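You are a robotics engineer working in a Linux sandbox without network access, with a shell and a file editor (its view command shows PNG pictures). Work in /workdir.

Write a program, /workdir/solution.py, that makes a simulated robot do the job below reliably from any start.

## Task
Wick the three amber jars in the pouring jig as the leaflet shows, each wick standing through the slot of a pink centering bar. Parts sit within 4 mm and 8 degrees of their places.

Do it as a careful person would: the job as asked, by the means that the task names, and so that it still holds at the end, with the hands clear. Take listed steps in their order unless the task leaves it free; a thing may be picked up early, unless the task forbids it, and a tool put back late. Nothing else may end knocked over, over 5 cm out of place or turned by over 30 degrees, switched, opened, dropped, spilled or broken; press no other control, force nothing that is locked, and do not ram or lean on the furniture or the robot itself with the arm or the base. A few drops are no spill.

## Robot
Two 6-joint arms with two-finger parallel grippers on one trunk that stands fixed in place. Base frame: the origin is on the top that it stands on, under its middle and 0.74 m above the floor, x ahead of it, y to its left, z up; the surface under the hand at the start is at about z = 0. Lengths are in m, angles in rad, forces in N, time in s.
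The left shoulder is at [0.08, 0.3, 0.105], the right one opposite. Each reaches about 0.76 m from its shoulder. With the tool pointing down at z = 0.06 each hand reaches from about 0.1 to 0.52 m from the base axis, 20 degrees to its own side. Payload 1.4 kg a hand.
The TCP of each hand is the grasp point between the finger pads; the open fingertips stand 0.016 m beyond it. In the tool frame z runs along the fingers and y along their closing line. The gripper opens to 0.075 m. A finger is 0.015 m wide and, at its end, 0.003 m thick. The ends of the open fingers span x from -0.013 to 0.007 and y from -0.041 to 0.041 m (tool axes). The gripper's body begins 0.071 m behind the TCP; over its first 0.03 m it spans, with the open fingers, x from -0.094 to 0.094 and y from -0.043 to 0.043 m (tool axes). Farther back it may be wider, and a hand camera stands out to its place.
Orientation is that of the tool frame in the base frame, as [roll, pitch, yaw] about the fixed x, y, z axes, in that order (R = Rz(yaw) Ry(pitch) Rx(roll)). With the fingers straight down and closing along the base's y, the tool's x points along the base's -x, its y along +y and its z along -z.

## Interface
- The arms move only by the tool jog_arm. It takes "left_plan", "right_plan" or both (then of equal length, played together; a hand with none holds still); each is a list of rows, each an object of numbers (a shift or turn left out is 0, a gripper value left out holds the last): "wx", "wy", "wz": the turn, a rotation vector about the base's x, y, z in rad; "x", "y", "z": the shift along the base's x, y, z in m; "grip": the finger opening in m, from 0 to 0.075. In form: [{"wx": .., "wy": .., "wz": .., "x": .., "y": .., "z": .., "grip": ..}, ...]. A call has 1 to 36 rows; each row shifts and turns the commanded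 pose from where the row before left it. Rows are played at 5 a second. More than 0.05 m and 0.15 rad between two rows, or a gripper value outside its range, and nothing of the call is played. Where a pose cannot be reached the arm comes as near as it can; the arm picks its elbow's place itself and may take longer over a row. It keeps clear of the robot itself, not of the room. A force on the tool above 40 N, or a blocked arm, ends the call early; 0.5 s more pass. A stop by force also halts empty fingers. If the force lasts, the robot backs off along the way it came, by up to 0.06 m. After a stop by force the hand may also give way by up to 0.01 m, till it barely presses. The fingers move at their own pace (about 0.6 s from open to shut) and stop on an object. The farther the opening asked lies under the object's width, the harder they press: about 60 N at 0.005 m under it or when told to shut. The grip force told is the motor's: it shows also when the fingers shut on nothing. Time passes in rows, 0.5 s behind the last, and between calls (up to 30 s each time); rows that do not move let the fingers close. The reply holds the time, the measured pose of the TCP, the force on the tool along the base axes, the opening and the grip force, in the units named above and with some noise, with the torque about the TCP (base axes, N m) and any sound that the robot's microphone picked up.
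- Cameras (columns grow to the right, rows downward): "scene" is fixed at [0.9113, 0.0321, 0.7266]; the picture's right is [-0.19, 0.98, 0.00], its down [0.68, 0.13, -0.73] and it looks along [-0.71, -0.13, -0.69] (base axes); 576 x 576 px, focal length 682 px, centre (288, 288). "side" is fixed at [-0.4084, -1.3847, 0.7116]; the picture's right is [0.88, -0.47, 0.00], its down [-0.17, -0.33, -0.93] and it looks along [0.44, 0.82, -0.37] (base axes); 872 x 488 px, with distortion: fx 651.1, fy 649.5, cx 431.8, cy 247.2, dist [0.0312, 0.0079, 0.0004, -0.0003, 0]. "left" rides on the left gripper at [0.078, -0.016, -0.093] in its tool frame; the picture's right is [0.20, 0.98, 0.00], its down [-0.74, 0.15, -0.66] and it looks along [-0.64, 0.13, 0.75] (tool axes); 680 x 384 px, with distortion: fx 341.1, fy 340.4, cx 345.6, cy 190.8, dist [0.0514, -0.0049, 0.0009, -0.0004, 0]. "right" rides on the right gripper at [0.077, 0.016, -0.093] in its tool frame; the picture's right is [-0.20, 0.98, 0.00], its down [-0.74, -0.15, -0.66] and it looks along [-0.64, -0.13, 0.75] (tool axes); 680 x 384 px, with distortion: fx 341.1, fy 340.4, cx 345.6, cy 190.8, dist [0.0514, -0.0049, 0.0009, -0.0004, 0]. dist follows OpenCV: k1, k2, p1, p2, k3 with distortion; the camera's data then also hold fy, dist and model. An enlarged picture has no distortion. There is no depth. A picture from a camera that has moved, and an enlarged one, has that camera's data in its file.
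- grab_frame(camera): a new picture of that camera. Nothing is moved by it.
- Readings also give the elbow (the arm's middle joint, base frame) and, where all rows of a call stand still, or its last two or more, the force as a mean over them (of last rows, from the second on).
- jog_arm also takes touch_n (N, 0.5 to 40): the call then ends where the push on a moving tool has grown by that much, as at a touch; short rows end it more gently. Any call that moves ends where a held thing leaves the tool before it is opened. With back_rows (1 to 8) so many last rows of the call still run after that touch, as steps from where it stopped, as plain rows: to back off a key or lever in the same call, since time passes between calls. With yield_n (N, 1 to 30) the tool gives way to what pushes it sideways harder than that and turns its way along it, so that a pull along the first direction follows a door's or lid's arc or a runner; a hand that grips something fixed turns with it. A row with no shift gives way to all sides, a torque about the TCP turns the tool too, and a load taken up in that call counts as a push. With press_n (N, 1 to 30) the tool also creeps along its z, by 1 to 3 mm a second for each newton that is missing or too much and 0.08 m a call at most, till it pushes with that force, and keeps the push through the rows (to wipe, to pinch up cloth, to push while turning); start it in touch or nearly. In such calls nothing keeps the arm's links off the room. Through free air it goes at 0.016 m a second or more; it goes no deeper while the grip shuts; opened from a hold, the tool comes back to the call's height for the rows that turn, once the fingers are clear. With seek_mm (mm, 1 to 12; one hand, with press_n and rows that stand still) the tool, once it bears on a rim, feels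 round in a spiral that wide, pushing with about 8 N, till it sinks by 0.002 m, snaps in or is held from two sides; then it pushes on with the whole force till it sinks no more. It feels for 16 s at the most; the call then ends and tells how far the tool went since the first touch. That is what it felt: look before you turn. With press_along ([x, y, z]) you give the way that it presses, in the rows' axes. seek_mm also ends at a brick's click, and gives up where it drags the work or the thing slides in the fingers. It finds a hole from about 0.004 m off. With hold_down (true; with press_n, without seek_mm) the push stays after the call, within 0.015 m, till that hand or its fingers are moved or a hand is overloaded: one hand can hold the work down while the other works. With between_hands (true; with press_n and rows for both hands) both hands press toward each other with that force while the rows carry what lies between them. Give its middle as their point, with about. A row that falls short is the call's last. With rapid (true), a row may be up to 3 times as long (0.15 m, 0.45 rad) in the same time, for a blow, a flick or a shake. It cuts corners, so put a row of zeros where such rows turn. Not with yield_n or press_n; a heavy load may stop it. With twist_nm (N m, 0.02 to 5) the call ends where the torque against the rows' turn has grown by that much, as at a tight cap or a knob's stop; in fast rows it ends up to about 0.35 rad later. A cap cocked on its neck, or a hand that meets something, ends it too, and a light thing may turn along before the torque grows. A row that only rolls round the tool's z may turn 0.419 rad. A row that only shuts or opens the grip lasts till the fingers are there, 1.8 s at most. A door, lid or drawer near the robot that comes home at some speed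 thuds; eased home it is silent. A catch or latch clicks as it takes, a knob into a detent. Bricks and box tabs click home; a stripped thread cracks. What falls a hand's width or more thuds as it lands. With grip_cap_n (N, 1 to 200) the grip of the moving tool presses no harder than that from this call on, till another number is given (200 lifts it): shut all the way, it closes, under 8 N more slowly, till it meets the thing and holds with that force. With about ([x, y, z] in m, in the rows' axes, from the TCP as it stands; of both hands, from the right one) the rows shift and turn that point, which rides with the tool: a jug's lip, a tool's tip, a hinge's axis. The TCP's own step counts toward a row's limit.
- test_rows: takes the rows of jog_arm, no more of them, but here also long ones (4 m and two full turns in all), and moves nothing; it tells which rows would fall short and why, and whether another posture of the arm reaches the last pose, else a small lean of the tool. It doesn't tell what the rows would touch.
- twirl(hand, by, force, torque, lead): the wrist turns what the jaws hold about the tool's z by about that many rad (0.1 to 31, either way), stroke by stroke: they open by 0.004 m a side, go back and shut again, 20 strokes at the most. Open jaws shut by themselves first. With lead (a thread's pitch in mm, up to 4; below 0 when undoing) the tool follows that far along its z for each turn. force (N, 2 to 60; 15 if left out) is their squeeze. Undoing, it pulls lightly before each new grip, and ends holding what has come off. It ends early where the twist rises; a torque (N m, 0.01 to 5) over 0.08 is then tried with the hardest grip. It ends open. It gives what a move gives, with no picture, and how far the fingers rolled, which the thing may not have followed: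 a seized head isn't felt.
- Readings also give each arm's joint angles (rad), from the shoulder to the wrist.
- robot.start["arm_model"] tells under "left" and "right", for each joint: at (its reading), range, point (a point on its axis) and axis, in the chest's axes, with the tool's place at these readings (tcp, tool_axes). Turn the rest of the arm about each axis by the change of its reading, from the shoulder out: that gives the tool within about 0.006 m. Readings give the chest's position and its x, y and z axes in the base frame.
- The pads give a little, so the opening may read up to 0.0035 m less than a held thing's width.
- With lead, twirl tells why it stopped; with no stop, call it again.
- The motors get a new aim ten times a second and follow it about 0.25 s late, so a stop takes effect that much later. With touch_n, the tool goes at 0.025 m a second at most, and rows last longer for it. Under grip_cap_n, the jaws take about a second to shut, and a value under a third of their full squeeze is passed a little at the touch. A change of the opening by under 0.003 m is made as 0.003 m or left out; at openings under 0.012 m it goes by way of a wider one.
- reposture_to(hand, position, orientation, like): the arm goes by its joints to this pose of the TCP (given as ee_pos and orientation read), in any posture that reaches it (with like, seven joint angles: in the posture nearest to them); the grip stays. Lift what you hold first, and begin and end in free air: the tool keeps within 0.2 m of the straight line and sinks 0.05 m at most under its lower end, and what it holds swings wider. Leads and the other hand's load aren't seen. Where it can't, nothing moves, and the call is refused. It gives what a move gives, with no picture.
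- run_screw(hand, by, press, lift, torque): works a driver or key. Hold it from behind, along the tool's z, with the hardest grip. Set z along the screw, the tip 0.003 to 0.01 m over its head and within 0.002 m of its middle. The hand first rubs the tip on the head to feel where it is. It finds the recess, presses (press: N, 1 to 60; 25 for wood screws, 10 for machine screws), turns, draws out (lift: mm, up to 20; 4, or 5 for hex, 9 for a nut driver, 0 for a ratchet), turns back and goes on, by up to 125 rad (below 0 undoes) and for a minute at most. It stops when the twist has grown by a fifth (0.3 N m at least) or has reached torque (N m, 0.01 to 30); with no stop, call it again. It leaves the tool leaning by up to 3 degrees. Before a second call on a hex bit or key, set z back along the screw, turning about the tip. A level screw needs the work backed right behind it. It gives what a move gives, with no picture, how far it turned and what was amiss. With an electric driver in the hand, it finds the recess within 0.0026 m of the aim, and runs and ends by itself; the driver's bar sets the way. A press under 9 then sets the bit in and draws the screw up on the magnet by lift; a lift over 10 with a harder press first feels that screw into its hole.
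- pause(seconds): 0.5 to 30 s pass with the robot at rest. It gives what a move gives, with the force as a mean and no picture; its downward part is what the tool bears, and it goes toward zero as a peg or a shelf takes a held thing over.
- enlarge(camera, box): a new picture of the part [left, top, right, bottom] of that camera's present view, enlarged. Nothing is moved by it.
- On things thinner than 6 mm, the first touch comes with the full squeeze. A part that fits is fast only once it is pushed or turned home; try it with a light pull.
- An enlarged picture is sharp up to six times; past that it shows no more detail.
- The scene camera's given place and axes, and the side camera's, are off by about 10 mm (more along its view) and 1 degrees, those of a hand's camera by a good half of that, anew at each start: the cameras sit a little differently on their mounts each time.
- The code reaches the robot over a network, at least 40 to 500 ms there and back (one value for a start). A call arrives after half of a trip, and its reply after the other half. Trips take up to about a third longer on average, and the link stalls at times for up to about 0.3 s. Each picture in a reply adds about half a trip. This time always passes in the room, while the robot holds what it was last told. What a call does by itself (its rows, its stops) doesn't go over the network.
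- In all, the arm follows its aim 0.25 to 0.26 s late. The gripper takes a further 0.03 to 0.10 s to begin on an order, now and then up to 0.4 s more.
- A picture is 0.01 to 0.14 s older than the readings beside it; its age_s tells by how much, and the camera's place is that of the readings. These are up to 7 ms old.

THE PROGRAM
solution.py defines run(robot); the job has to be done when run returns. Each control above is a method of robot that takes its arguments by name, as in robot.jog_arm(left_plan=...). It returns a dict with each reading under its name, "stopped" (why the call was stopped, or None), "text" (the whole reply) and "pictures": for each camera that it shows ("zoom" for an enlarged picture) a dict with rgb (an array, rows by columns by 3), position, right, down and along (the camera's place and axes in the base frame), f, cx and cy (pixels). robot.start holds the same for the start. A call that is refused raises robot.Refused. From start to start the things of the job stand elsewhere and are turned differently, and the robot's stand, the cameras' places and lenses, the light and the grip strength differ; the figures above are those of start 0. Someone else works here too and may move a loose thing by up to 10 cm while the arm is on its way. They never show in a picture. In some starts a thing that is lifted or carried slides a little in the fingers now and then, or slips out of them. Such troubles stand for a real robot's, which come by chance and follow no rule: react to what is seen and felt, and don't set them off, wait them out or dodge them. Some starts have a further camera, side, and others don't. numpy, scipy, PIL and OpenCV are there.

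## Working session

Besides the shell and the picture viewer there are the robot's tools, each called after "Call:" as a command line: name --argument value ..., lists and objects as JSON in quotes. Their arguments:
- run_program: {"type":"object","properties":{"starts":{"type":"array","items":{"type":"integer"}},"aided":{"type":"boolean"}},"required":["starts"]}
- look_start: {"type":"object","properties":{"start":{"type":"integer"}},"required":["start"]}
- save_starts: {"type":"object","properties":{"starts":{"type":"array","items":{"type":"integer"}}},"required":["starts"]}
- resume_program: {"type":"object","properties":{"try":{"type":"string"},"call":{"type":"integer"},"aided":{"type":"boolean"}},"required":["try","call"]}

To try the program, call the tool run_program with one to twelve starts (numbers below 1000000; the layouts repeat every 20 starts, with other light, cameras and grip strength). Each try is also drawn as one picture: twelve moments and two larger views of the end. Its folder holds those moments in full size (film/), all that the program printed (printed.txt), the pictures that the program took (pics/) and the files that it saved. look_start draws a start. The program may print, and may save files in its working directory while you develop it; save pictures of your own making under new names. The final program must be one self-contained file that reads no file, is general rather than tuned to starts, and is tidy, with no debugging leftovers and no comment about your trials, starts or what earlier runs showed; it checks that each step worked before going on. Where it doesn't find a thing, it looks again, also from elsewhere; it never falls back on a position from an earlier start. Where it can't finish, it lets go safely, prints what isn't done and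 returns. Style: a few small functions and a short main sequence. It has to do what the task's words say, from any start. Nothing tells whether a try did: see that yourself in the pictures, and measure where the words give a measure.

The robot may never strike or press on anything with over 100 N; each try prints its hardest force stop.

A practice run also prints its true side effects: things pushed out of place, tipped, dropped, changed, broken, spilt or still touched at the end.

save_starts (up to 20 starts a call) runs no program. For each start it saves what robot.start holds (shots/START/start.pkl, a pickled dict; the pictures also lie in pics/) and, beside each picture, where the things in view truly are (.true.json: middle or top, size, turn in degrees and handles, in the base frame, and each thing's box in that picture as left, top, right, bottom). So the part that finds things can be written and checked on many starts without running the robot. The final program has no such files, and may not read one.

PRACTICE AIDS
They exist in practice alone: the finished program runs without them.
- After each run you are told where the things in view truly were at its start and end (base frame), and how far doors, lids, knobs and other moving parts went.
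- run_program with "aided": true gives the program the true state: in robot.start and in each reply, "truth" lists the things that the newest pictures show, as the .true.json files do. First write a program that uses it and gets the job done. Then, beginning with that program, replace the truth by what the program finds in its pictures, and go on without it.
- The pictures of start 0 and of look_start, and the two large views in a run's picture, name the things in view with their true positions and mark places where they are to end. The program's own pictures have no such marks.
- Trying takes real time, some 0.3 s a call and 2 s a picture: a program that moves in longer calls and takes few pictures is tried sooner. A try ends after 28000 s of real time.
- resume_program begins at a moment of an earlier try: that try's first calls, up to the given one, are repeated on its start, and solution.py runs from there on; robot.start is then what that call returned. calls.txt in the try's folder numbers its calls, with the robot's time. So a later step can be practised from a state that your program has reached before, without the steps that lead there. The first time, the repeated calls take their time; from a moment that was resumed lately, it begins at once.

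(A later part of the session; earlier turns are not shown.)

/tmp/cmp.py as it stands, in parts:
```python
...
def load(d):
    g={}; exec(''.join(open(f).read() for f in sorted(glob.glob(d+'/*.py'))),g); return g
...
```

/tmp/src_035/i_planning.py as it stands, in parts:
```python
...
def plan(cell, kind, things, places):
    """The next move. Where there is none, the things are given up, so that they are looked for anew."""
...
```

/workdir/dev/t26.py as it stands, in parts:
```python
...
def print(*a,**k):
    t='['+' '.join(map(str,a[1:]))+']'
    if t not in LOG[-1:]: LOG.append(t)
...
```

```bash
cd /workdir/dev; cat > t54.py <<'EOF'
"""release jump against the push built up since the last look"""
from tools import *
rows=[]
for d in sorted(sum([glob.glob('/workdir/runs/%s*'%a) for a in sys.argv[1:]],[])):
    log=pickle.load(open(d+'/log.pkl','rb'))['log']; shut={'left':False,'right':False}
    for i,(name,kw,r) in enumerate(log):
        if name!='jog_arm' or not isinstance(r,dict): continue
        side=list(kw)[0][:-5]; plan=kw[side+'_plan']
        if 'grip' not in plan[0]: continue
        if plan[0]['grip']>0 and shut[side]:
            k=i-1; C=np.zeros(3)
            while log[k][0]=='jog_arm' and 'grip' not in log[k][1].get(side+'_plan',[{'grip':0}])[0]:
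                C+=sum(np.array([p.get(a,0) for a in 'xyz']) for p in log[k][1][side+'_plan']); k-=1
            while side+'_ee_pos' not in log[k][2]: k-=1
            p=lambda j:np.array(log[j][2][side+'_ee_pos'])
            D=C-(p(i-1)-p(k)); J=p(i)-p(i-1); F=np.array(log[i-1][2][side+'_contact_force'])
            if i-k>3: rows.append(np.r_[log[i-1][2][side+'_finger_gap'],D,J,F/1000]*1000)
        shut[side]=plan[0]['grip']==0
r=np.array(rows); n=np.linalg.norm
for name,lo,hi in (('wick',-1,5),('bar',15,30),('jar',45,70)):
    a=r[(r[:,0]>lo)&(r[:,0]<hi)]; print(name,len(a),'D pct',np.percentile(n(a[:,1:4],axis=1),(25,50,75,90,100)),'J pct',np.percentile(n(a[:,4:7],axis=1),(25,50,75,90,100)))
    for row in a[np.argsort(-n(a[:,4:7],axis=1))][:8 if name=='bar' else 3]: print('   D',row[1:4].round(1),'J',row[4:7].round(1),'F',row[7:].round(0))
    for lo,hi in ((0,2),(2,4),(4,6),(6,9),(9,13),(13,40)):
        b=a[(n(a[:,1:4],axis=1)>=lo)&(n(a[:,1:4],axis=1)<hi)]
        if len(b): print('   |D| %d..%d n%d  J mean %.1f max %.1f'%(lo,hi,len(b),n(b[:,4:7],axis=1).mean(),n(b[:,4:7],axis=1).max()))
EOF
python3 t54.py 03
```

```text
wick 163 D pct [1.24 1.67 2.18 2.82 5.45] J pct [0.43 0.65 0.99 1.29 3.03]
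   D [-0.2 -0.  -1.5] J [ 0.4  0.2 -3. ] F [1. 2. 6.]
   D [ 0.8 -0.7 -0.9] J [ 0.9 -0.1 -1.7] F [ 0. -0.  0.]
   D [ 0.6  0.4 -1.3] J [-0.7 -0.4 -1.6] F [-1. -1.  6.]
   |D| 0..2 n105  J mean 0.7 max 3.0
   |D| 2..4 n57  J mean 0.7 max 1.7
   |D| 4..6 n1  J mean 0.5 max 0.5
bar 177 D pct [ 1.92  2.52  3.24  4.46 20.3 ] J pct [ 0.59  0.97  1.56  2.17 10.01]
   D [ -8.2 -16.   -9.5] J [-3.6 -6.3 -6.9] F [ 0. -1. 17.]
   D [ -2.9  -5.4 -12.5] J [-1.7 -3.  -8.2] F [-1. -3. 13.]
   D [-1.5 -5.6 -8.7] J [-1.1 -3.3 -5.3] F [-2. -2. 12.]
   D [-2.6 -0.9 -5.9] J [-1.8 -2.1 -5.2] F [-2. -0. 16.]
   D [-1.   4.6 -3.3] J [-0.6  2.9 -3.1] F [-1.  1.  8.]
   D [ 0.6 -1.7 -2.9] J [ 0.9 -1.2 -3.3] F [-1.  2.  9.]
   D [-1.3 -3.4 -5.8] J [-1.1 -2.2 -2.6] F [-0. -2.  0.]
   D [ 0.2 -1.2 -4. ] J [-1.  -1.1 -2.7] F [-1.  0.  7.]
   |D| 0..2 n54  J mean 0.8 max 2.4
   |D| 2..4 n98  J mean 1.1 max 3.6
   |D| 4..6 n16  J mean 1.8 max 4.3
   |D| 6..9 n5  J mean 2.8 max 5.9
   |D| 9..13 n2  J mean 4.1 max 6.3
   |D| 13..40 n2  J mean 9.5 max 10.0
jar 149 D pct [2.22 2.87 3.55 4.3  6.14] J pct [0.62 1.12 1.76 2.38 3.87]
   D [ 2.4 -1.7 -4.2] J [ 1.3 -1.3 -3.4] F [-1. -1.  8.]
   D [ 0.8 -1.9 -4.6] J [ 0.1  0.3 -3.7] F [ 0. -0.  9.]
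   D [ 0.6 -1.9 -2.2] J [ 0.1 -2.1 -2. ] F [ 0. -2.  7.]
   |D| 0..2 n27  J mean 1.1 max 2.4
   |D| 2..4 n96  J mean 1.3 max 2.9
   |D| 4..6 n24  J mean 1.5 max 3.9
   |D| 6..9 n2  J mean 1.7 max 2.5
```

```bash
cd /workdir; ls; wc -l src/*.py; cat build.sh; diff -r src /tmp/src_035 && echo same
```

```text
build.sh
dev
pics
runs
shots
solution.py
src
start0
view
   67 src/a_geometry.py
  101 src/b_shapes.py
  280 src/c_vision.py
   91 src/d_chain.py
  205 src/e_arm.py
  139 src/f_kinds.py
  154 src/g_finding.py
  250 src/h_cell.py
  163 src/i_planning.py
  151 src/j_handling.py
  109 src/k_main.py
 1710 total
#!/bin/bash
# build.sh [extra files]: solution.py = src/* + extras
cd /workdir; cat src/*.py "$@" > solution.py; python3 -c "import ast;ast.parse(open('solution.py').read())"; wc -l solution.py
same
```

```bash
cd /workdir; cat src/e_arm.py src/j_handling.py
```

```text
# ---------------------------------------------------------------- arms

OPEN, TOUCH = 0.075, 6.5
TIPS = np.array([0, 0, 0.013])


class Trouble(Exception):
    """A step did not work out."""


def camera_pose(picture):
    axes = np.column_stack([picture['right'], picture['down'], picture['along']])
    return pose(picture['position'], Rotation.from_matrix(axes).as_matrix())


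def clearance(parts, obstacles, enough=0.03):
    """About the least distance between any of the parts and any obstacle or the table."""
    least = enough
    placed = [(other.shape, other.T) for other in obstacles]
    middles = np.array([apply(T, shape.middle) for shape, T in placed]).reshape(-1, 3)
    radii = np.array([shape.radius for shape, _ in placed])
    for part in parts:
        here = part.T
        least = min(least, apply(here, part.shape.cloud)[:, 2].min())
        apart = norm(middles - apply(here, part.shape.middle), axis=1) - radii - part.shape.radius
        for i in np.flatnonzero(apart < least):
            shape, T = placed[i]
            between = inv(T) @ here
            least = min(least, shape.distance(apply(between, part.shape.cloud)).min(),
                        part.shape.distance(apply(inv(between), shape.cloud)).min())
    return least


def rows_between(start, end, stride, swing):
    """Equal rows for jog_arm, none longer than the stride and the swing."""
    shift, turn = end[:3, 3] - start[:3, 3], rotvec(end[:3, :3] @ start[:3, :3].T)
    count = int(max(norm(shift) / stride, norm(turn) / swing)) + 1
    return [dict(zip(('x', 'y', 'z', 'wx', 'wy', 'wz'), (np.r_[shift, turn] / count).tolist())) for _ in range(count)]


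class Arm:
    """One arm, moved by true tool poses in the jig's world."""

    def __init__(self, cell, side, start):
        self.cell, self.side, self.sign = cell, side, 1 if side == 'left' else -1
        self.chain, self.q, self.load, self.fixes, self.trail = Chain(start, side), None, None, 0, []
        self.read(start)
        self.lens = start['pictures'][side]
        self.mount = inv(self.reading) @ camera_pose(self.lens)

    def read(self, reply):
        """Takes over a reply's readings."""
        value = lambda name: reply[f'{self.side}_{name}']
        self.reading = pose(value('ee_pos'), Rotation.from_euler('xyz', value('orientation')).as_matrix())
        self.gap, self.force = value('finger_gap'), np.array(value('contact_force'))
        q = self.chain.solve(self.reading, self.chain.frames, np.array(value('joint angles'))[JOINTS])[0][0]
        self.chain.forget(0 if self.q is None else norm(q - self.q))
        self.q = q
        self.renew()

    def renew(self):
        """Works out where hand and shoulder truly are."""
        T, cov, _ = self.chain.predict(self.q)
        self.hand = Body(T, cov=cov)
        self.shoulder = Body(pose((self.chain.points[0] + self.chain.errors[6:9]) * (X + Y)), SHOULDER)
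        if self.load:
            self.load.parent = self.hand

    def parts(self, hand, gap):
        """Two fingers, palm and camera of the hand."""
        fingers = [Body(pose(side * gap / 2 * Y), shape, parent=hand) for side, shape in FINGERS.items()]
        return fingers + [Body(np.eye(4), PALM, parent=hand), Body(self.mount, CAMERA, parent=hand)]

    def links(self, q):
        """Upper arm and forearm at these joint angles."""
        _, (points,), (axes,) = self.chain.true_frames(q[None])
        return [Body(pose(at, np.column_stack([np.cross(axes[1], way), axes[1], way])), shape)
                for at, way, shape in zip(points[1:], unit(np.diff(points[1:], axis=0)), (UPPER_ARM, FOREARM))]

    def bearing(self, point):
        return np.arctan2(*(point - self.shoulder.T[:3, 3])[1::-1])

    def reachable(self, T):
        """The pose, leaned outward no more than it takes to reach it."""
        axis = rot(self.bearing(T[:3, 3]) * Z) @ -Y
        poses = [pose(T[:3, 3], rot(axis * lean * DEG) @ T[:3, :3]) for lean in range(0, 60, 3)]
        margin = self.chain.solve(poses)[1]
        return poses[np.argmax(np.minimum(margin, 4 * DEG))]

    def lookout(self, x, y, heading, pitch, z=0.19):
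        """A pose to look from; y and the heading (degrees) count toward the arm's own side."""
        place = np.array([x, self.sign * y, z])
        roll = np.clip(self.sign * heading * DEG - self.bearing(place), -95 * DEG, 95 * DEG)
        return self.reachable(pose(place, tool_down(self.bearing(place) + roll, pitch * DEG)))

    def jog(self, rows):
        """Plays rows; returns why they were stopped, if they were."""
        for first in range(0, len(rows), 36):
            reply = self.cell.robot.jog_arm(**{self.side + '_plan': rows[first:first + 36]})
            for arm in self.cell.arms:
                arm.read(reply)
            if self.load and (not self.holds(self.load.grasp) or 'left the tool' in (reply['stopped'] or '')):
                lost, self.load = self.load, None
                self.cell.forget(lost)
                raise Trouble(f'a {lost.kind.name} slipped out of the fingers')
            if reply['stopped']:
                return reply['stopped']

    def rows(self, path, stride, swing=0.12):
        """The rows that lead through a path of joint angles."""
        poses = [self.reading, *self.chain.frames(path)[0]]
        return [row for a, b in zip(poses, poses[1:]) for row in rows_between(a, b, stride, swing)]

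    def may_go(self, T, nearer):
        """Whether the arm gets to the pose, and by so much nearer, without meeting the robot itself."""
        posts = [self.cell.trunk] + [arm.shoulder for arm in self.cell.arms]
        way = min(((post.T - T)[:3, 3] * (X + Y) for post in posts), key=norm)
        if norm(way) > 0.2:
            return True
        q = self.chain.solve(shifted(T, nearer * unit(way)))[0][0]
        rows = self.rows(np.linspace(self.q, q, 9)[1:], 1, 4)
        return 'meet' not in self.cell.robot.test_rows(**{self.side + '_plan': rows})['text']

    def step(self, T, stride=0.008):
        """A short straight move."""
        q, margin = self.chain.solve(T, near=self.q)
        if margin[0] < -2 * DEG:
            raise Trouble(f'the {self.side} arm cannot reach its aim')
        rows = self.rows(q, stride)
        self.trail += rows
        return self.jog(rows)

    def retrace(self, mark):
        """Undoes the steps since the trail was this long, and with them any push that they built up."""
        self.jog([{axis: -value for axis, value in row.items()} for row in self.trail[mark:][::-1]])

    def settle(self, T, within=0.6 * MM, tries=5):
        """Corrects what the soft joints fell short by."""
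        for _ in range(tries):
            miss = to_twist(inv(T) @ self.hand.T)
            if norm(miss[:3]) < within and norm(miss[3:]) < 15 * within:
                break
            if self.step(T):
                raise Trouble(f'the {self.side} arm was stopped')

    def advance(self, T, stride=0.005):
        """Goes straight to T in short steps and stops where something holds it back; returns how far short it is."""
        start, lag = self.hand.T, 0
        way, along = to_twist(inv(start) @ T), unit((T - start)[:3, 3])
        count = int(norm(way[:3]) / stride) + 1
        short = lambda aim: (aim - self.hand.T)[:3, 3] @ along
        for k in range(1, count + 4):
            aim = start @ from_twist(way * min(1, k / count))
            stopped = self.step(aim)
            lag += short(aim)
            if stopped or -self.force @ along > TOUCH or lag > 0.012 or k >= count and short(T) < 0.6 * MM:
                break
        return short(T)

    def grip(self, gap):
        if gap == 0 or abs(gap - self.gap) > 0.002:
            self.jog([{'grip': float(gap)}, {'x': 0.0}])

    def holds(self, grasp):
        return max(grasp.width - 0.005, 0.1 * MM) < self.gap < grasp.width + 0.003

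    def room(self, T, gap, obstacles, load=None):
        """The clearance that the hand and its load would have at this pose."""
        hand = Body(T)
        carried = [Body(load.local, load.shape, parent=hand)] if load else []
        return clearance(self.parts(hand, gap) + carried, obstacles)

    def route(self, goal, height):
        """Joint angles along a way up to the height, across, and down to the goal."""
        legs = []
        for T in (self.hand.T, goal):
            rises = np.linspace(0, max(height - T[2, 3], 0), int(max(height - T[2, 3], 0) / 0.02) + 2)[1:]
            legs.append(self.chain.solve([self.reachable(shifted(T, rise * Z)) for rise in rises])[0])
        count = int(np.abs(legs[1][-1] - legs[0][-1]).max() / 0.07) + 2
        return np.vstack([legs[0][:-1], np.linspace(legs[0][-1], legs[1][-1], count), legs[1][-2::-1],
                          self.chain.solve(goal)[0]])

    def travel(self, goal, lowest=0.0):
        """Goes to the goal by the lowest way that keeps clear of everything known."""
        self.cell.aim = goal
        if self.chain.solve(goal)[1][0] < -2 * DEG:
            raise Trouble(f'the {self.side} arm cannot reach its aim')
        obstacles = self.cell.obstacles(self, [self.load])
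        room = lambda T: self.room(T, self.gap, obstacles, self.load)
        ends = [(T[:3, 3], room(T)) for T in (self.hand.T, goal)]
        best = None
        for height in np.arange(max(lowest, min(self.hand.T[2, 3], goal[2, 3])), 0.33, 0.025):
            path = self.route(goal, height)
            poses = self.chain.true_frames(path)[0]
            lack = max(min(0.018, *(gap + 0.3 * norm(T[:3, 3] - at) - MM for at, gap in ends)) - room(T) for T in poses)
            if best is None or lack < best[0] - MM:
                best = lack, path
            if lack <= 0:
                break
        if best[0] > 0.012:
            raise Trouble(f'the {self.side} arm finds no free way')
        if self.jog(self.rows(best[1], 0.025)):
            raise Trouble(f'the {self.side} arm was stopped on its way')


# ---------------------------------------------------------------- handling

TIPPING = [pose(np.array((x, 0, z)) * MM) @ turned((0, tilt, 0))
           for x, z, tilt in ((2, 11, -7), (2, 5.2, -7), (-3, 5.2, -7), (-3, 0, 0), (0, 0, 0))]


def sight(cell, arm, thing, mm):
    """Measures a resting thing anew. A fainter fit will do where it was just set in, or was lost and found again."""
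    thing.loosen(mm)
    if cell.look(arm, [thing])[0] < (FAINT if mm < 2 or cell.doubts(thing) else CLEAR):
        cell.forget(thing)
        raise Trouble(f'a {thing.kind.name} is not where it was')


def approach(cell, move):
    """Brings the open fingers over the part, and looks whether all still lies where it did."""
    arm, thing = move.arm, move.thing
    cell.make_way(arm, [thing.T @ move.take.T, move.goal @ move.grasp.T])
    arm.grip(move.take.gap)
    arm.travel(backed(thing.T @ move.take.T), 0.13)
    views = [cell.refresh(arm), *cell.overview()]
    for other in [other for other in cell.things if absent(other, views, cell.solids())]:
        if absent(other, cell.close_views([other]), cell.solids()):
            cell.forget(other)
            raise Trouble(f'a {other.kind.name} has been moved')
    sight(cell, arm, thing, 4)
    arm.settle(backed(thing.T @ move.take.T, BACK - 0.008), 1.5 * MM)
    sight(cell, arm, thing, 2)


def let_go(arm, gap):
    """Opens the fingers and draws them back."""
    if arm.load:
        arm.load.loosen(2)
        arm.load = None
    arm.grip(min(OPEN, gap))
    arm.step(backed(arm.hand.T, 0.012))
    arm.step(arm.reachable(backed(arm.hand.T, BACK - 0.012)), 0.012)


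def pick(cell, move):
    """Grips the part and lifts it clear of what it stood on or in."""
    arm, thing, grasp = move.arm, move.thing, move.grasp
    holders = [place for place in cell.places(thing.kind) if thing in cell.at(place)]
    rise = max([0.01] + [(place - thing.T)[2, 3] + thing.kind.entry + HOVER for place in holders])
    if arm.advance(thing.T @ move.take.T, 0.008) < 0.004:
        arm.grip(0)
    if not arm.holds(grasp):
        let_go(arm, move.take.gap)
        cell.forget(thing)
        raise Trouble(f'the fingers did not get a {thing.kind.name}')
    arm.load, thing.grasp = thing, grasp
    thing.grip(arm, inv(grasp.T), 3)
    arm.step(arm.reachable(shifted(arm.hand.T, rise * Z)))


def threaded(cell, move):
    """The wick that the move brings a bar down on, in a list that is empty for other moves."""
    return [thing for thing in cell.at(move.goal) if thing.kind is WICKS and move.thing.kind is BARS and move.entry]


def line_up(cell, move, slid):
    """Holds the part just over its goal, a bar over the tip of a wick that may have slid (mm); returns that pose."""
    arm, thing, unclear = move.arm, move.thing, []
    things = [thing] + (cell.at(move.goal) if move.entry else [])
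    over = shifted(move.goal, (move.entry + HOVER) * Z)
    arm.travel(shifted(over, 0.003 * Z) @ inv(thing.local))
    cell.make_way(arm, [move.goal @ move.grasp.T])
    cell.refresh(arm)
    for mm in (3, 1.5, 1, 1):
        thing.grip(arm, thing.local, mm)
        for below in things[1:]:
            below.stay(4 if below in unclear else slid)
        unclear = [other for other, score in zip(things, cell.look(arm, things)) if score < FAINT]
        if thing in unclear:
            raise Trouble(f'the {thing.kind.name} does not sit in the fingers as it was gripped')
        for wick in threaded(cell, move):
            over[:2, 3] = apply(wick.T, 0.046 * Z)[:2]
        if mm < 3 and not unclear and norm((over - thing.T)[:2, 3]) < 1.2 * MM:
            break
        arm.settle(over @ inv(thing.local))
    if unclear:
        cell.forget(unclear[0])
        raise Trouble(f'a {unclear[0].kind.name} does not show in its place')
    return over


def way_down(move, over):
    """The part's poses down to the goal. A bar is threaded on the wick, then tipped into the jar one end first."""
    if move.thing.kind is BARS and move.entry:
        return [shifted(over, -0.02 * Z), *(move.goal @ TIPPING)]
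    return [move.goal]


def is_open(arm, jar):
    """Feels with the shut fingertips whether a standing jar is open at the top."""
    above = pose(jar.T[:3, 3] + 0.058 * Z, tool_down(arm.bearing(jar.T[:3, 3]), 10 * DEG))
    arm.travel(above)
    arm.grip(0.004)
    short = arm.advance(shifted(above, -0.026 * Z))
    arm.step(above)
    return short < 0.005


def lower(cell, move):
    """Brings the part down to its goal; where it is held up, backs out and lines it up again."""
    arm, thing = move.arm, move.thing
    for slack, slid in zip((1.6 * MM, 2 * MM, 4 * MM) if move.entry else (6 * MM,) * 2, (0.4, 1.5, 2)):
        way, mark = way_down(move, line_up(cell, move, slid)), len(arm.trail)
        if all(arm.advance(T @ inv(thing.local), 0.004) < 0.006 for T in way) and (thing.T - move.goal)[2, 3] < slack:
            return
        arm.retrace(mark)
    for wick in threaded(cell, move):
        wick.pushed = True
    raise Trouble(f'the {thing.kind.name} does not go down')


def put(cell, move):
    """Sets the part down, lets go of it and looks how it stands. A bar's slot has drawn its wick to the middle."""
    arm, thing = move.arm, move.thing
    lower(cell, move)
    let_go(arm, move.grasp.width + RELEASE)
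    if not move.entry:
        thing.local = thing.kind.resting(thing.kind.settled(thing.T[:3, :3]), thing.T[:3, 3], cell.ground)
    thing.level, thing.pushed, thing.seatings = True, False, thing.seatings + bool(move.entry)
    sight(cell, arm, thing, 1.5 if move.entry else 7)
    for wick in threaded(cell, move):
        wick.local = shifted(move.goal, (WICKS.seat - BARS.seat) * Z)
        sight(cell, arm, wick, 2)
    if thing.upright and not thing.sure:
        thing.local, thing.sure = thing.T @ turned((0 if is_open(arm, thing) else 180, 0, 0)), True
    cell.park(arm)


def unload(cell):
    """Sets down whatever a hand still holds: on a free spot or, with no way there, right below."""
    for arm in [arm for arm in cell.arms if arm.load]:
        thing = arm.load
        goal = setting_down(cell, arm, thing, thing.grasp)[1]
        try:
            arm.travel(shifted(goal, 0.02 * Z) @ inv(thing.local))
        except Trouble:
            if not arm.load:
                raise
            cell.shunned.append(arm.hand.T)
            goal = thing.kind.resting(thing.T[:3, :3], thing.T[:3, 3], cell.ground)
        arm.advance(goal @ inv(thing.local))
        let_go(arm, thing.grasp.width + RELEASE)
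        cell.forget(thing)
```

```bash
cd /workdir; cat src/a_geometry.py src/b_shapes.py src/c_vision.py
```

```text
"""Wicks three jars: jars into the jig's pockets, a wick into each jar, a centering bar over each wick.

The jig, as the cameras show it, fixes the frame, and each arm's errors are learnt from pictures of it.
Things are found by their colour and measured by fitting their edges: before a grip, in the hand, and in place.
A step that does not work out raises Trouble; the job then goes on from what a new look shows.
"""
import itertools
from collections import defaultdict, namedtuple

import cv2
import numpy as np
from numpy.linalg import inv, norm
from scipy.spatial import ConvexHull
from scipy.spatial.transform import Rotation

MM, DEG = 0.001, np.pi / 180
X, Y, Z = np.eye(3)


# ---------------------------------------------------------------- poses

def rot(vector):
    return cv2.Rodrigues(np.array(vector, float))[0]


def rotvec(R):
    return Rotation.from_matrix(R[:3, :3]).as_rotvec()


def pose(place=(0, 0, 0), R=np.eye(3)):
    T = np.eye(4)
    T[:3, :3], T[:3, 3] = R, place
    return T


def from_twist(twist):
    return pose(twist[:3], rot(twist[3:]))


def to_twist(T):
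    return np.r_[T[:3, 3], rotvec(T)]


def apply(T, points):
    return np.asarray(points) @ T[:3, :3].T + T[:3, 3]


def shifted(T, shift):
    return pose(T[:3, 3] + shift, T[:3, :3])


def unit(v):
    return v / (norm(v, axis=-1, keepdims=True) + 1e-12)


def spread(mm, degrees):
    """Covariance of a twist from its standard deviations."""
    return np.diag(np.r_[np.ones(3) * mm * MM, np.ones(3) * degrees * DEG] ** 2)


def reframed(cov, T):
    """The covariance of a twist about the frame T, as seen from the frame that T is given in."""
    R = T[:3, :3]
    slopes = np.block([[R, np.cross(T[:3, 3], R.T).T], [0 * R, R]])
    return slopes @ cov @ slopes.T


# ---------------------------------------------------------------- shapes (mm)

SHARP, ROUND, HOLE, PLAIN = range(4)


class Shape:
    """Convex solids of one colour, with points along their edges.

    An edge row holds: point, tangent, the normals of its two faces, kind. `details` are further such rows.
    The last `plain` solids have no colour to go by; glass shows its colour only `rim` inside its outline.
    """

    def __init__(self, colour, solids, spacing=2.0, details=(), plain=0, rim=0):
        self.colour, self.rim = colour, rim * MM
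        self.corners = [np.array(solid, float) * MM for solid in solids]
        self.planes, rows = [], list(details)
        for index, corners in enumerate(self.corners):
            hull = ConvexHull(corners)
            self.planes.append(np.unique(hull.equations.round(6), axis=0))
            for i, k in itertools.product(range(len(hull.simplices)), range(3)):
                j = hull.neighbors[i, k]
                n1, n2 = hull.equations[[i, j], :3]
                if i < j and n1 @ n2 < 1 - 1e-6:
                    a, b = corners[np.delete(hull.simplices[i], k)] / MM
                    kind = PLAIN if index >= len(solids) - plain else ROUND if n1 @ n2 > 0.9 else SHARP
                    rows += edge(a, b, n1, n2, kind, spacing)
        self.edges = np.array(rows)
        self.cloud = np.unique(np.vstack([*self.corners, self.edges[::len(rows) // 120 + 1, :3]]), axis=0)
        self.middle = (self.cloud.min(0) + self.cloud.max(0)) / 2
        self.radius = norm(self.cloud - self.middle, axis=1).max()

    def distance(self, points):
        """A lower bound of each point's distance from the shape; below 0 inside it."""
        return np.min([(points @ planes[:, :3].T + planes[:, 3]).max(-1) for planes in self.planes], 0)


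def edge(a, b, n1, n2, kind, spacing):
    """The rows of a straight edge from a to b."""
    a, b = np.array(a, float), np.array(b, float)
    count = max(1, round(norm(b - a) / spacing))
    return [np.r_[(a + (b - a) * (i + 0.5) / count) * MM, unit(b - a), n1, n2, kind] for i in range(count)]


def box(xs, ys, zs):
    return list(itertools.product(xs, ys, zs))


def ring(radius, z, count=60):
    return [(radius * np.cos(a), radius * np.sin(a), z) for a in np.arange(count) * 2 * np.pi / count]


def mouth(x, radius, z, chamfer):
    """The edges of a round, chamfered hole in a top face."""
    rows = []
    for out in np.array(ring(1, 0)):
        along, slope = np.cross(Z, out), unit(Z - out)
        rows.append(np.r_[(x * X + radius * out + (z - chamfer) * Z) * MM, along, slope, -out, HOLE])
        rows.append(np.r_[(x * X + (radius + chamfer) * out + z * Z) * MM, along, Z, slope, ROUND])
    return rows


def slot(half_x, half_y, z):
    """The edges of an oblong hole in a face that looks along the sign of z."""
    corners = [np.array([sx * half_x, sy * half_y, z]) for sx, sy in ((1, 1), (-1, 1), (-1, -1), (1, -1))]
    return [row for a, b in zip(corners, corners[1:] + corners[:1])
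            for row in edge(a, b, np.sign(z) * Z, -unit((a + b) * (X + Y)), HOLE, 1.0)]


POCKETS, BOARD_TOP, JIG_TOP = (-88, 0, 88), 0.012, 0.034
JIG = Shape('wood', [box((-135, 135), (-42, 42), (0, 22))], 3.0,
            [row for x in POCKETS for row in mouth(x, 28.7, 22, 1.6)])
BOARD = Shape('grey', [box((-250, 250), (-65, 215), (-12, 0))], 8.0)
JAR = Shape('amber', [ring(28, -30) + ring(28, 30)], 3.0, rim=3.5)
TIP = [row for x in (-0.9, 0.9) for row in edge((x, -6, 46), (x, 6, 46), np.sign(x) * X, Z, SHARP, 0.35)]
WICK = Shape('wick', [box((-0.9, 0.9), (-6.4, 6.4), (-39, 46)), box((-11, 11), (-11, 11), (-46, -45))], 1.5, TIP, 1)
BOSS = [(x, np.clip(y, -12, 12), z) for x, y, z in ring(24.4, -3) + ring(24, -8) if abs(y) < 12.5]
BAR = Shape('pink', [box((-38, 38), (-12, 12), (-3, 8)), BOSS], 2.0, slot(1.8, 7.4, 8) + slot(3.7, 9.4, -8))


def finger(side):
    """A finger in the tool's frame, from cuts through it: z, its span along x, its span along y."""
    levels = [(13.3, 6.6, -5.3, 0, 2.8), (-13.4, 6.7, -28.1, 0.75, 7.5),
              (-55, 7, -66.3, 3.5, 24.7), (-78, 8, -86, 3, 26)]
    cuts = [box((near, far), (side * inner, side * outer), (z,)) for z, near, far, inner, outer in levels]
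    shape = Shape('black', [a + b for a, b in zip(cuts, cuts[1:])], 1.5)
    height, steep, kind = shape.edges[:, 2], np.abs(shape.edges[:, 5]) > 0.3, shape.edges[:, 12]
    shape.edges = shape.edges[(steep | (height > 0.012)) & (height > -0.05) & (kind == SHARP)]
    return shape


FINGERS = {side: finger(side) for side in (1, -1)}
PALM = Shape('black', [box((-96, 12), (-48, 48), (-104, -69)), box((-76, -10), (-33, 33), (-200, -102)),
                       box((-120, -76), (-33, 33), (-200, -135))], 10)
CAMERA = Shape('black', [box((-18, 18), (-17, 17), (-30, 4)), box((-12, 12), (0, 95), (-30, -8))], 6)
UPPER_ARM = Shape('white', [box((-35, 35), (-40, 40), (-35, 290))], 15)
FOREARM = Shape('white', [box((-90, 35), (-40, 40), (-25, 30)) + box((-35, 35), (-40, 40), (-35, 290))], 15)
SHOULDER = Shape('black', [ring(42, 0, 12) + ring(42, 135, 12)], 15)
TRUNK = Shape('black', [ring(55, 0, 12) + ring(55, 90, 12), box((-25, 25), (-25, 25), (90, 700))], 20)
LEAFLET = Shape('white', [box((-260, 260), (238, 450), (-12,)) + box((-260, 260), (345, 390), (255,))], 20)


# ---------------------------------------------------------------- vision

class Body:
    """Something with a pose. With a covariance the pose may be fitted; with a parent it rides on that."""

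    def __init__(self, T, shape=None, cov=None, parent=None):
        self.shape, self.parent = shape, parent
        self.expect(T, cov)

    def expect(self, T, cov):
        self.local, self.prior, self.cov, self.doubt = T, T, cov, cov

    @property
    def T(self):
        return self.local if self.parent is None else self.parent.T @ self.local

    def surprise(self):
        """The squared distance from the prior, in standard deviations."""
        off = to_twist(inv(self.prior) @ self.local)
        return off @ inv(self.cov) @ off

    def chain(self):
        return [self] + (self.parent.chain() if self.parent else [])


def ramp(value, low, high):
    return np.clip((value - low) / (high - low), 0, 1)


def colour_map(rgb, colour):
    """How well each pixel fits a named colour, from 0 to 1, with the hue of glaring pixels set right."""
    hue, sat, value = cv2.split(cv2.cvtColor(rgb, cv2.COLOR_RGB2HSV))
    hue = (hue + 90) % 360 - 90
    glare = ramp(value, 0.92, 0.98)
    hue -= glare * ramp(sat, 0.6, 0.45) * 0.7 * np.clip(hue - np.clip(hue, -40, 36), -22, 26)
    sat = sat * value / (value + 0.03)
    if colour == 'pink':
        return ramp(hue, -65, -50) * ramp(hue, 0, -8) * ramp(sat, 0.15, 0.3)
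    if colour == 'amber':
        return ramp(hue, -15, -5) * ramp(hue, 37, 29) * ramp(sat, 0.3, 0.6)
    if colour == 'wick':
        return ramp(hue, 3, 12) * ramp(hue - 11 * glare, 38, 31) * ramp(sat, 0.3, 0.55)
    if colour == 'wood':
        return ramp(hue, 22, 30) * ramp(hue, 55, 47) * ramp(sat, 0.03, 0.35) ** 0.6
    if colour == 'black':
        return ramp(value, 0.6, 0.2) * ramp(sat * value, 0.15, 0.08)
    return ramp(sat, 0.3, 0.12) * ramp(value, 0.1, 0.25)


class View(Body):
    """A picture without distortion, with the pose of its camera and what may block its sight."""

    def __init__(self, picture, T, parent, blockers=()):
        super().__init__(T, parent=parent)
        self.focal = np.array([picture['f'], picture.get('fy', picture['f'])])
        self.centre = np.array([picture['cx'], picture['cy']]) - 0.5
        self.image = np.ascontiguousarray(picture['rgb'], np.uint8)
        if 'dist' in picture:
            K = np.array([[self.focal[0], 0, self.centre[0]], [0, self.focal[1], self.centre[1]], [0, 0, 1]])
            self.image = cv2.undistort(self.image, K, np.array(picture['dist'], float))
        self.border = np.array([20, 10] if 'dist' in picture else [0, 0])
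        self.size, self.blockers, self.white = np.array(self.image.shape[1::-1]), list(blockers), 255

    def project(self, points):
        """The points' pixels and depths."""
        local = apply(inv(self.T), points)
        depth = np.maximum(local[..., 2], 1e-3)
        return local[..., :2] / depth[..., None] * self.focal + self.centre, depth

    def inside(self, pixels, margin=5):
        return np.all((pixels > self.border + margin) & (pixels < self.size - 1 - self.border - margin), axis=-1)

    def sees(self, points, others, but=None):
        """Which points lie in the picture with nothing known before them."""
        pixels, depth = self.project(points)
        eye, seen = self.T[:3, 3], self.inside(pixels) & (depth > 0.02)
        rays, distance = unit(points - eye), norm(points - eye, axis=1)
        for body in [*self.blockers, *others]:
            if body is not but:
                seen[seen] = first_hit(eye, rays[seen], body, MM) > distance[seen] - 0.002
        return seen

    def patch(self, pixels, margin):
        """The part of the picture round the pixels, and where they lie in it."""
        low = np.clip(pixels.reshape(-1, 2).min(0) - margin, 0, self.size - 2).astype(int)
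        high = np.clip(pixels.reshape(-1, 2).max(0) + margin, low + 2, self.size).astype(int)
        rgb = np.minimum(self.image[low[1]:high[1], low[0]:high[0]] / np.float32(self.white), 1)
        return cv2.GaussianBlur(rgb, (0, 0), 0.6), pixels - low

    def sample(self, colour, pixels, blur):
        """Red, green, blue and the fit to the colour at an array of pixels."""
        rgb, pixels = self.patch(pixels, 3 * blur + 4)
        layer = np.dstack([np.sqrt(rgb + 0.02), colour_map(rgb, colour)])
        layer = cv2.GaussianBlur(layer, (2 * round(2.5 * blur) + 1,) * 2, blur) if blur > 0.7 else layer
        table = pixels.reshape(-1, *pixels.shape[-2:]).astype(np.float32)
        values = cv2.remap(layer, table, None, cv2.INTER_LINEAR, borderMode=cv2.BORDER_REPLICATE)
        return values.reshape(*pixels.shape[:-1], 4)


def first_hit(origin, rays, body, grow=0.0):
    """How far each ray runs before it enters the body."""
    back = inv(body.T)
    origin, rays = apply(back, origin), rays @ back[:3, :3].T
    nearest = np.full(len(rays), np.inf)
    offset = body.shape.middle - origin
    close = np.flatnonzero(offset @ offset - np.maximum(rays @ offset, 0) ** 2 < (body.shape.radius + 2 * grow) ** 2)
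    for planes in body.shape.planes if len(close) else []:
        rate = rays[close] @ planes[:, :3].T
        run = (grow - planes[:, :3] @ origin - planes[:, 3]) / np.where(np.abs(rate) < 1e-9, 1e-9, rate)
        enter, leave = np.where(rate < 0, run, 0).max(1), np.where(rate >= 0, run, np.inf).min(1)
        nearest[close] = np.minimum(nearest[close], np.where(enter < leave, enter, np.inf))
    return nearest


class Contour:
    """The edges of a thing that a view should show, and the colour steps found near them."""

    def __init__(self, view, thing, others):
        self.view, self.thing = view, thing
        rows, T, eye = thing.shape.edges, thing.T, view.T[:3, 3]
        points, kind = apply(T, rows[:, :3]), rows[:, 12]
        tangent, n1, n2 = (rows[:, i:i + 3] @ T[:3, :3].T for i in (3, 6, 9))
        rays = unit(points - eye)
        front1, front2 = np.sum(n1 * rays, 1) < 0, np.sum(n2 * rays, 1) < 0
        pixels, depth = view.project(points)
        keep = np.where(kind == ROUND, front1 != front2, np.where(kind == HOLE, front1, front1 | front2))
        crosswise = norm(np.cross(tangent, rays), axis=1) > 0.2
        keep = np.flatnonzero(keep & view.inside(pixels) & (depth > 0.02) & crosswise)
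        distance = norm(points - eye, axis=1)
        keep = keep[first_hit(eye, rays[keep], thing) > distance[keep] - 0.004]
        self.possible = len(keep)
        keep = keep[view.sees(points[keep], others, thing)]
        out = unit(np.cross(tangent[keep], rays[keep]))
        out *= np.sign(np.sum(out * (n1 + n2)[keep], 1))[:, None]
        self.local, self.pixels = rows[keep, :3], pixels[keep]
        self.scale = view.focal[0] / depth[keep]
        along = view.project(points[keep] + 1e-4 * tangent[keep])[0] - self.pixels
        self.normal = unit(along[:, ::-1] * (1, -1))
        outward = view.project(points[keep] + 1e-4 * out)[0] - self.pixels
        self.normal *= np.sign(np.sum(self.normal * outward, 1))[:, None]
        self.inset = thing.shape.rim * self.scale[:, None] * self.normal
        beside = unit(points[keep] + 0.5 * MM * out - eye)
        self.hole, self.plain = kind[keep] == HOLE, kind[keep] == PLAIN
        self.outline = np.isinf(first_hit(eye, beside, thing)) & ~self.plain

    def scan(self, span):
        """Finds the colour steps within span (m) of each edge point, and weighs them."""
        self.span = np.maximum(span * self.scale, 2.5)
        step = self.span / 12
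        offsets = step[:, None] * np.arange(-18, 19)
        across = self.pixels[:, None] + offsets[..., None] * self.normal[:, None]
        along = self.normal[:, None, ::-1] * (1, -1) * np.maximum(step, 1.2)[:, None, None]
        lines = np.array([across - along, across, across + along, across - self.inset[:, None]])
        samples = self.view.sample(self.thing.shape.colour, lines, np.median(step))
        profile = samples[:3].mean(0)
        slope = (profile[:, 4:, :3] - profile[:, :-4, :3])[:, 3:-3]
        light = slope.mean(2)
        strength = np.sqrt(light ** 2 + 3 * np.sum((slope - light[..., None]) ** 2, 2))
        before, here, after = strength[:, :-2], strength[:, 1:-1], strength[:, 2:]
        peak = (here >= before) & (here > after)
        between = (after - before) / (4 * here - 2 * before - 2 * after + 1e-9)
        self.found = offsets[:, 6:-6] + step[:, None] * peak * between
        inner, outer = np.maximum(profile, samples[3])[:, :-12, 3], profile[:, 12:, 3]
        parting = np.clip(inner - outer, 0, 1)
        fits = np.where(self.outline[:, None], 0.15 + 0.35 * inner + 0.5 * parting, 0.1 + 0.4 * inner)
        fits = np.where(self.hole[:, None], 0.1 + 0.7 * (light[:, 1:-1] < 0), fits)
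        fits[self.plain] = 0.4
        rank = np.sqrt(here / (here.max(1, keepdims=True) + 1e-9))
        self.weight = peak * fits * here ** 2 / (here ** 2 + 0.04 ** 2) * rank

    def match(self, width):
        """Per edge point: the miss in pixels, its trust, and how the miss grows as the point moves."""
        points = apply(self.thing.T, self.local)
        pixels, depth = self.view.project(points)
        misses = self.found - np.sum((pixels - self.pixels) * self.normal, 1)[:, None]
        likely = self.weight * np.exp(-0.5 * (misses / (width * self.span[:, None])) ** 2)
        rows, best = np.arange(len(points)), likely.argmax(1)
        gain = self.normal * self.view.focal
        gain = np.c_[gain, -np.sum(gain * (pixels - self.view.centre) / self.view.focal, 1)] / depth[:, None]
        return misses[rows, best], likely[rows, best], points, gain @ self.view.T[:3, :3].T


def contours(pairs, others):
    return [c for c in (Contour(view, thing, others) for view, thing in pairs) if len(c.local) > 3]


def refine(bodies, pairs, others, spans):
    """Moves the bodies till the edges of each (view, thing) pair lie on those in the picture."""
    size = 6 * len(bodies)
    for span in spans:
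        seen = contours(pairs, others)
        for contour in seen:
            contour.scan(span * MM)
        for width in (0.6, 0.45, 0.33, 0.25):
            stiffness, pull = np.zeros((size, size)), np.zeros(size)
            for contour in seen:
                miss, trust, points, gain = contour.match(width)
                J = np.zeros((len(miss), size))
                for i, body in enumerate(bodies):
                    sign = (body in contour.thing.chain()) - (body in contour.view.chain())
                    R, origin = body.T[:3, :3], body.T[:3, 3]
                    J[:, 6 * i:6 * i + 6] = sign * np.c_[gain @ R, np.cross(points - origin, gain) @ R]
                noise = 1.0 + (0.3 * MM * contour.scale) ** 2 + (0.2 * contour.span) ** 2
                weight = trust / (trust + 0.15) / noise
                stiffness += J.T @ (J * weight[:, None])
                pull += J.T @ (miss * weight)
            for i, body in enumerate(bodies):
                part, hold = slice(6 * i, 6 * i + 6), inv(body.cov)
                stiffness[part, part] += hold
                pull[part] -= hold @ to_twist(inv(body.prior) @ body.local)
            for body, twist in zip(bodies, np.linalg.solve(stiffness, pull).reshape(-1, 6)):
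                body.local = body.local @ from_twist(twist)
    for i, body in enumerate(bodies):
        body.doubt = inv(stiffness)[6 * i:6 * i + 6, 6 * i:6 * i + 6]


def search(body, pairs, others, spans, tries=600):
    """Draws poses of one body about its prior and homes in on the one whose outlines part the colours best."""
    rng, cov = np.random.default_rng(0), body.cov
    for span in spans:
        twists = rng.multivariate_normal(np.zeros(6), cov, tries, method='cholesky')
        twists[0] = 0
        turns = Rotation.from_rotvec(twists[:, 3:]).as_matrix()
        off = twists + to_twist(inv(body.prior) @ body.local)
        scores, count = np.zeros(tries), 1
        for c in contours(pairs, others):
            pick = np.flatnonzero(c.outline)[::max(1, c.outline.sum() // 120)]
            if not len(pick):
                continue
            points = apply(inv(body.T) @ c.thing.T, c.local[pick])
            if body in c.thing.chain():
                points = points @ turns.transpose(0, 2, 1) + twists[:, None, :3]
            else:
                points = (points - twists[:, None, :3]) @ turns
            pixels = c.view.project(apply(body.T, points))[0]
            reach = max(span * MM * np.median(c.scale), 1.5)
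            sides = np.array([pixels - c.inset[pick] / 2 + k * reach * c.normal[pick] for k in (-1, 1)])
            inner, outer = c.view.sample(c.thing.shape.colour, sides, 0.6 * reach)[..., 3]
            scores += np.sum((inner - outer) * c.view.inside(pixels, 0), 1)
            count += len(pick)
        scores = scores / count - 0.004 * np.sum(off @ inv(body.cov) * off, 1)
        best = twists[np.argsort(-scores)[:tries // 25]]
        body.local = body.local @ from_twist(best[:5].mean(0))
        cov = np.cov(best.T) + 0.15 * cov


def seek(body, pairs, others, span, tries=1000):
    """Like search, but by the colour steps within span (mm) of all edges; colour alone misleads on glass."""
    rng, cov, tables, slopes = np.random.default_rng(0), body.cov, [], []
    for contour in contours(pairs, others):
        contour.scan(span * MM)
        _, _, points, gain = contour.match(1)
        R, origin = body.T[:3, :3], body.T[:3, 3]
        slopes.append(np.c_[gain @ R, np.cross(points - origin, gain) @ R] * 12 / contour.span[:, None])
        tables.append(np.max(contour.weight[:, None] * np.exp(-0.5 * (np.arange(-16, 17)[:, None] - (
            contour.found * 12 / contour.span[:, None])[:, None]) ** 2), 2))
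    if tables:
        table, slope, best = np.vstack(tables), np.vstack(slopes), np.zeros((1, 6))
        for _ in range(5):
            twists = best[rng.integers(len(best), size=tries)]
            twists += rng.multivariate_normal(np.zeros(6), cov, tries, method='cholesky')
            off = twists + to_twist(inv(body.prior) @ body.local)
            scores = table[np.arange(len(table)), np.clip(twists @ slope.T + 16.5, 0, 32).astype(int)].mean(1)
            scores -= 0.003 * np.sum(off @ inv(body.cov) * off, 1)
            best, cov = twists[np.argsort(-scores)[:tries // 40]], cov / 5
        body.local = body.local @ from_twist(best[0])


def agreement(pairs, others, span=2, outlines=True):
    """How well the pictures bear out the holes and outlines (0 to 1), and the share of the edges in sight."""
    trusts, shown, possible = [np.zeros(1 if outlines else 6)], 0, 1
    for view, thing in pairs:
        c = Contour(view, thing, others)
        shown, possible = shown + len(c.local), possible + c.possible
        if len(c.local) > 3:
            c.scan(span * MM)
            trusts.append(c.match(0.3)[1][c.outline & outlines | c.hole])
    return np.concatenate(trusts).mean(), shown / possible
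```

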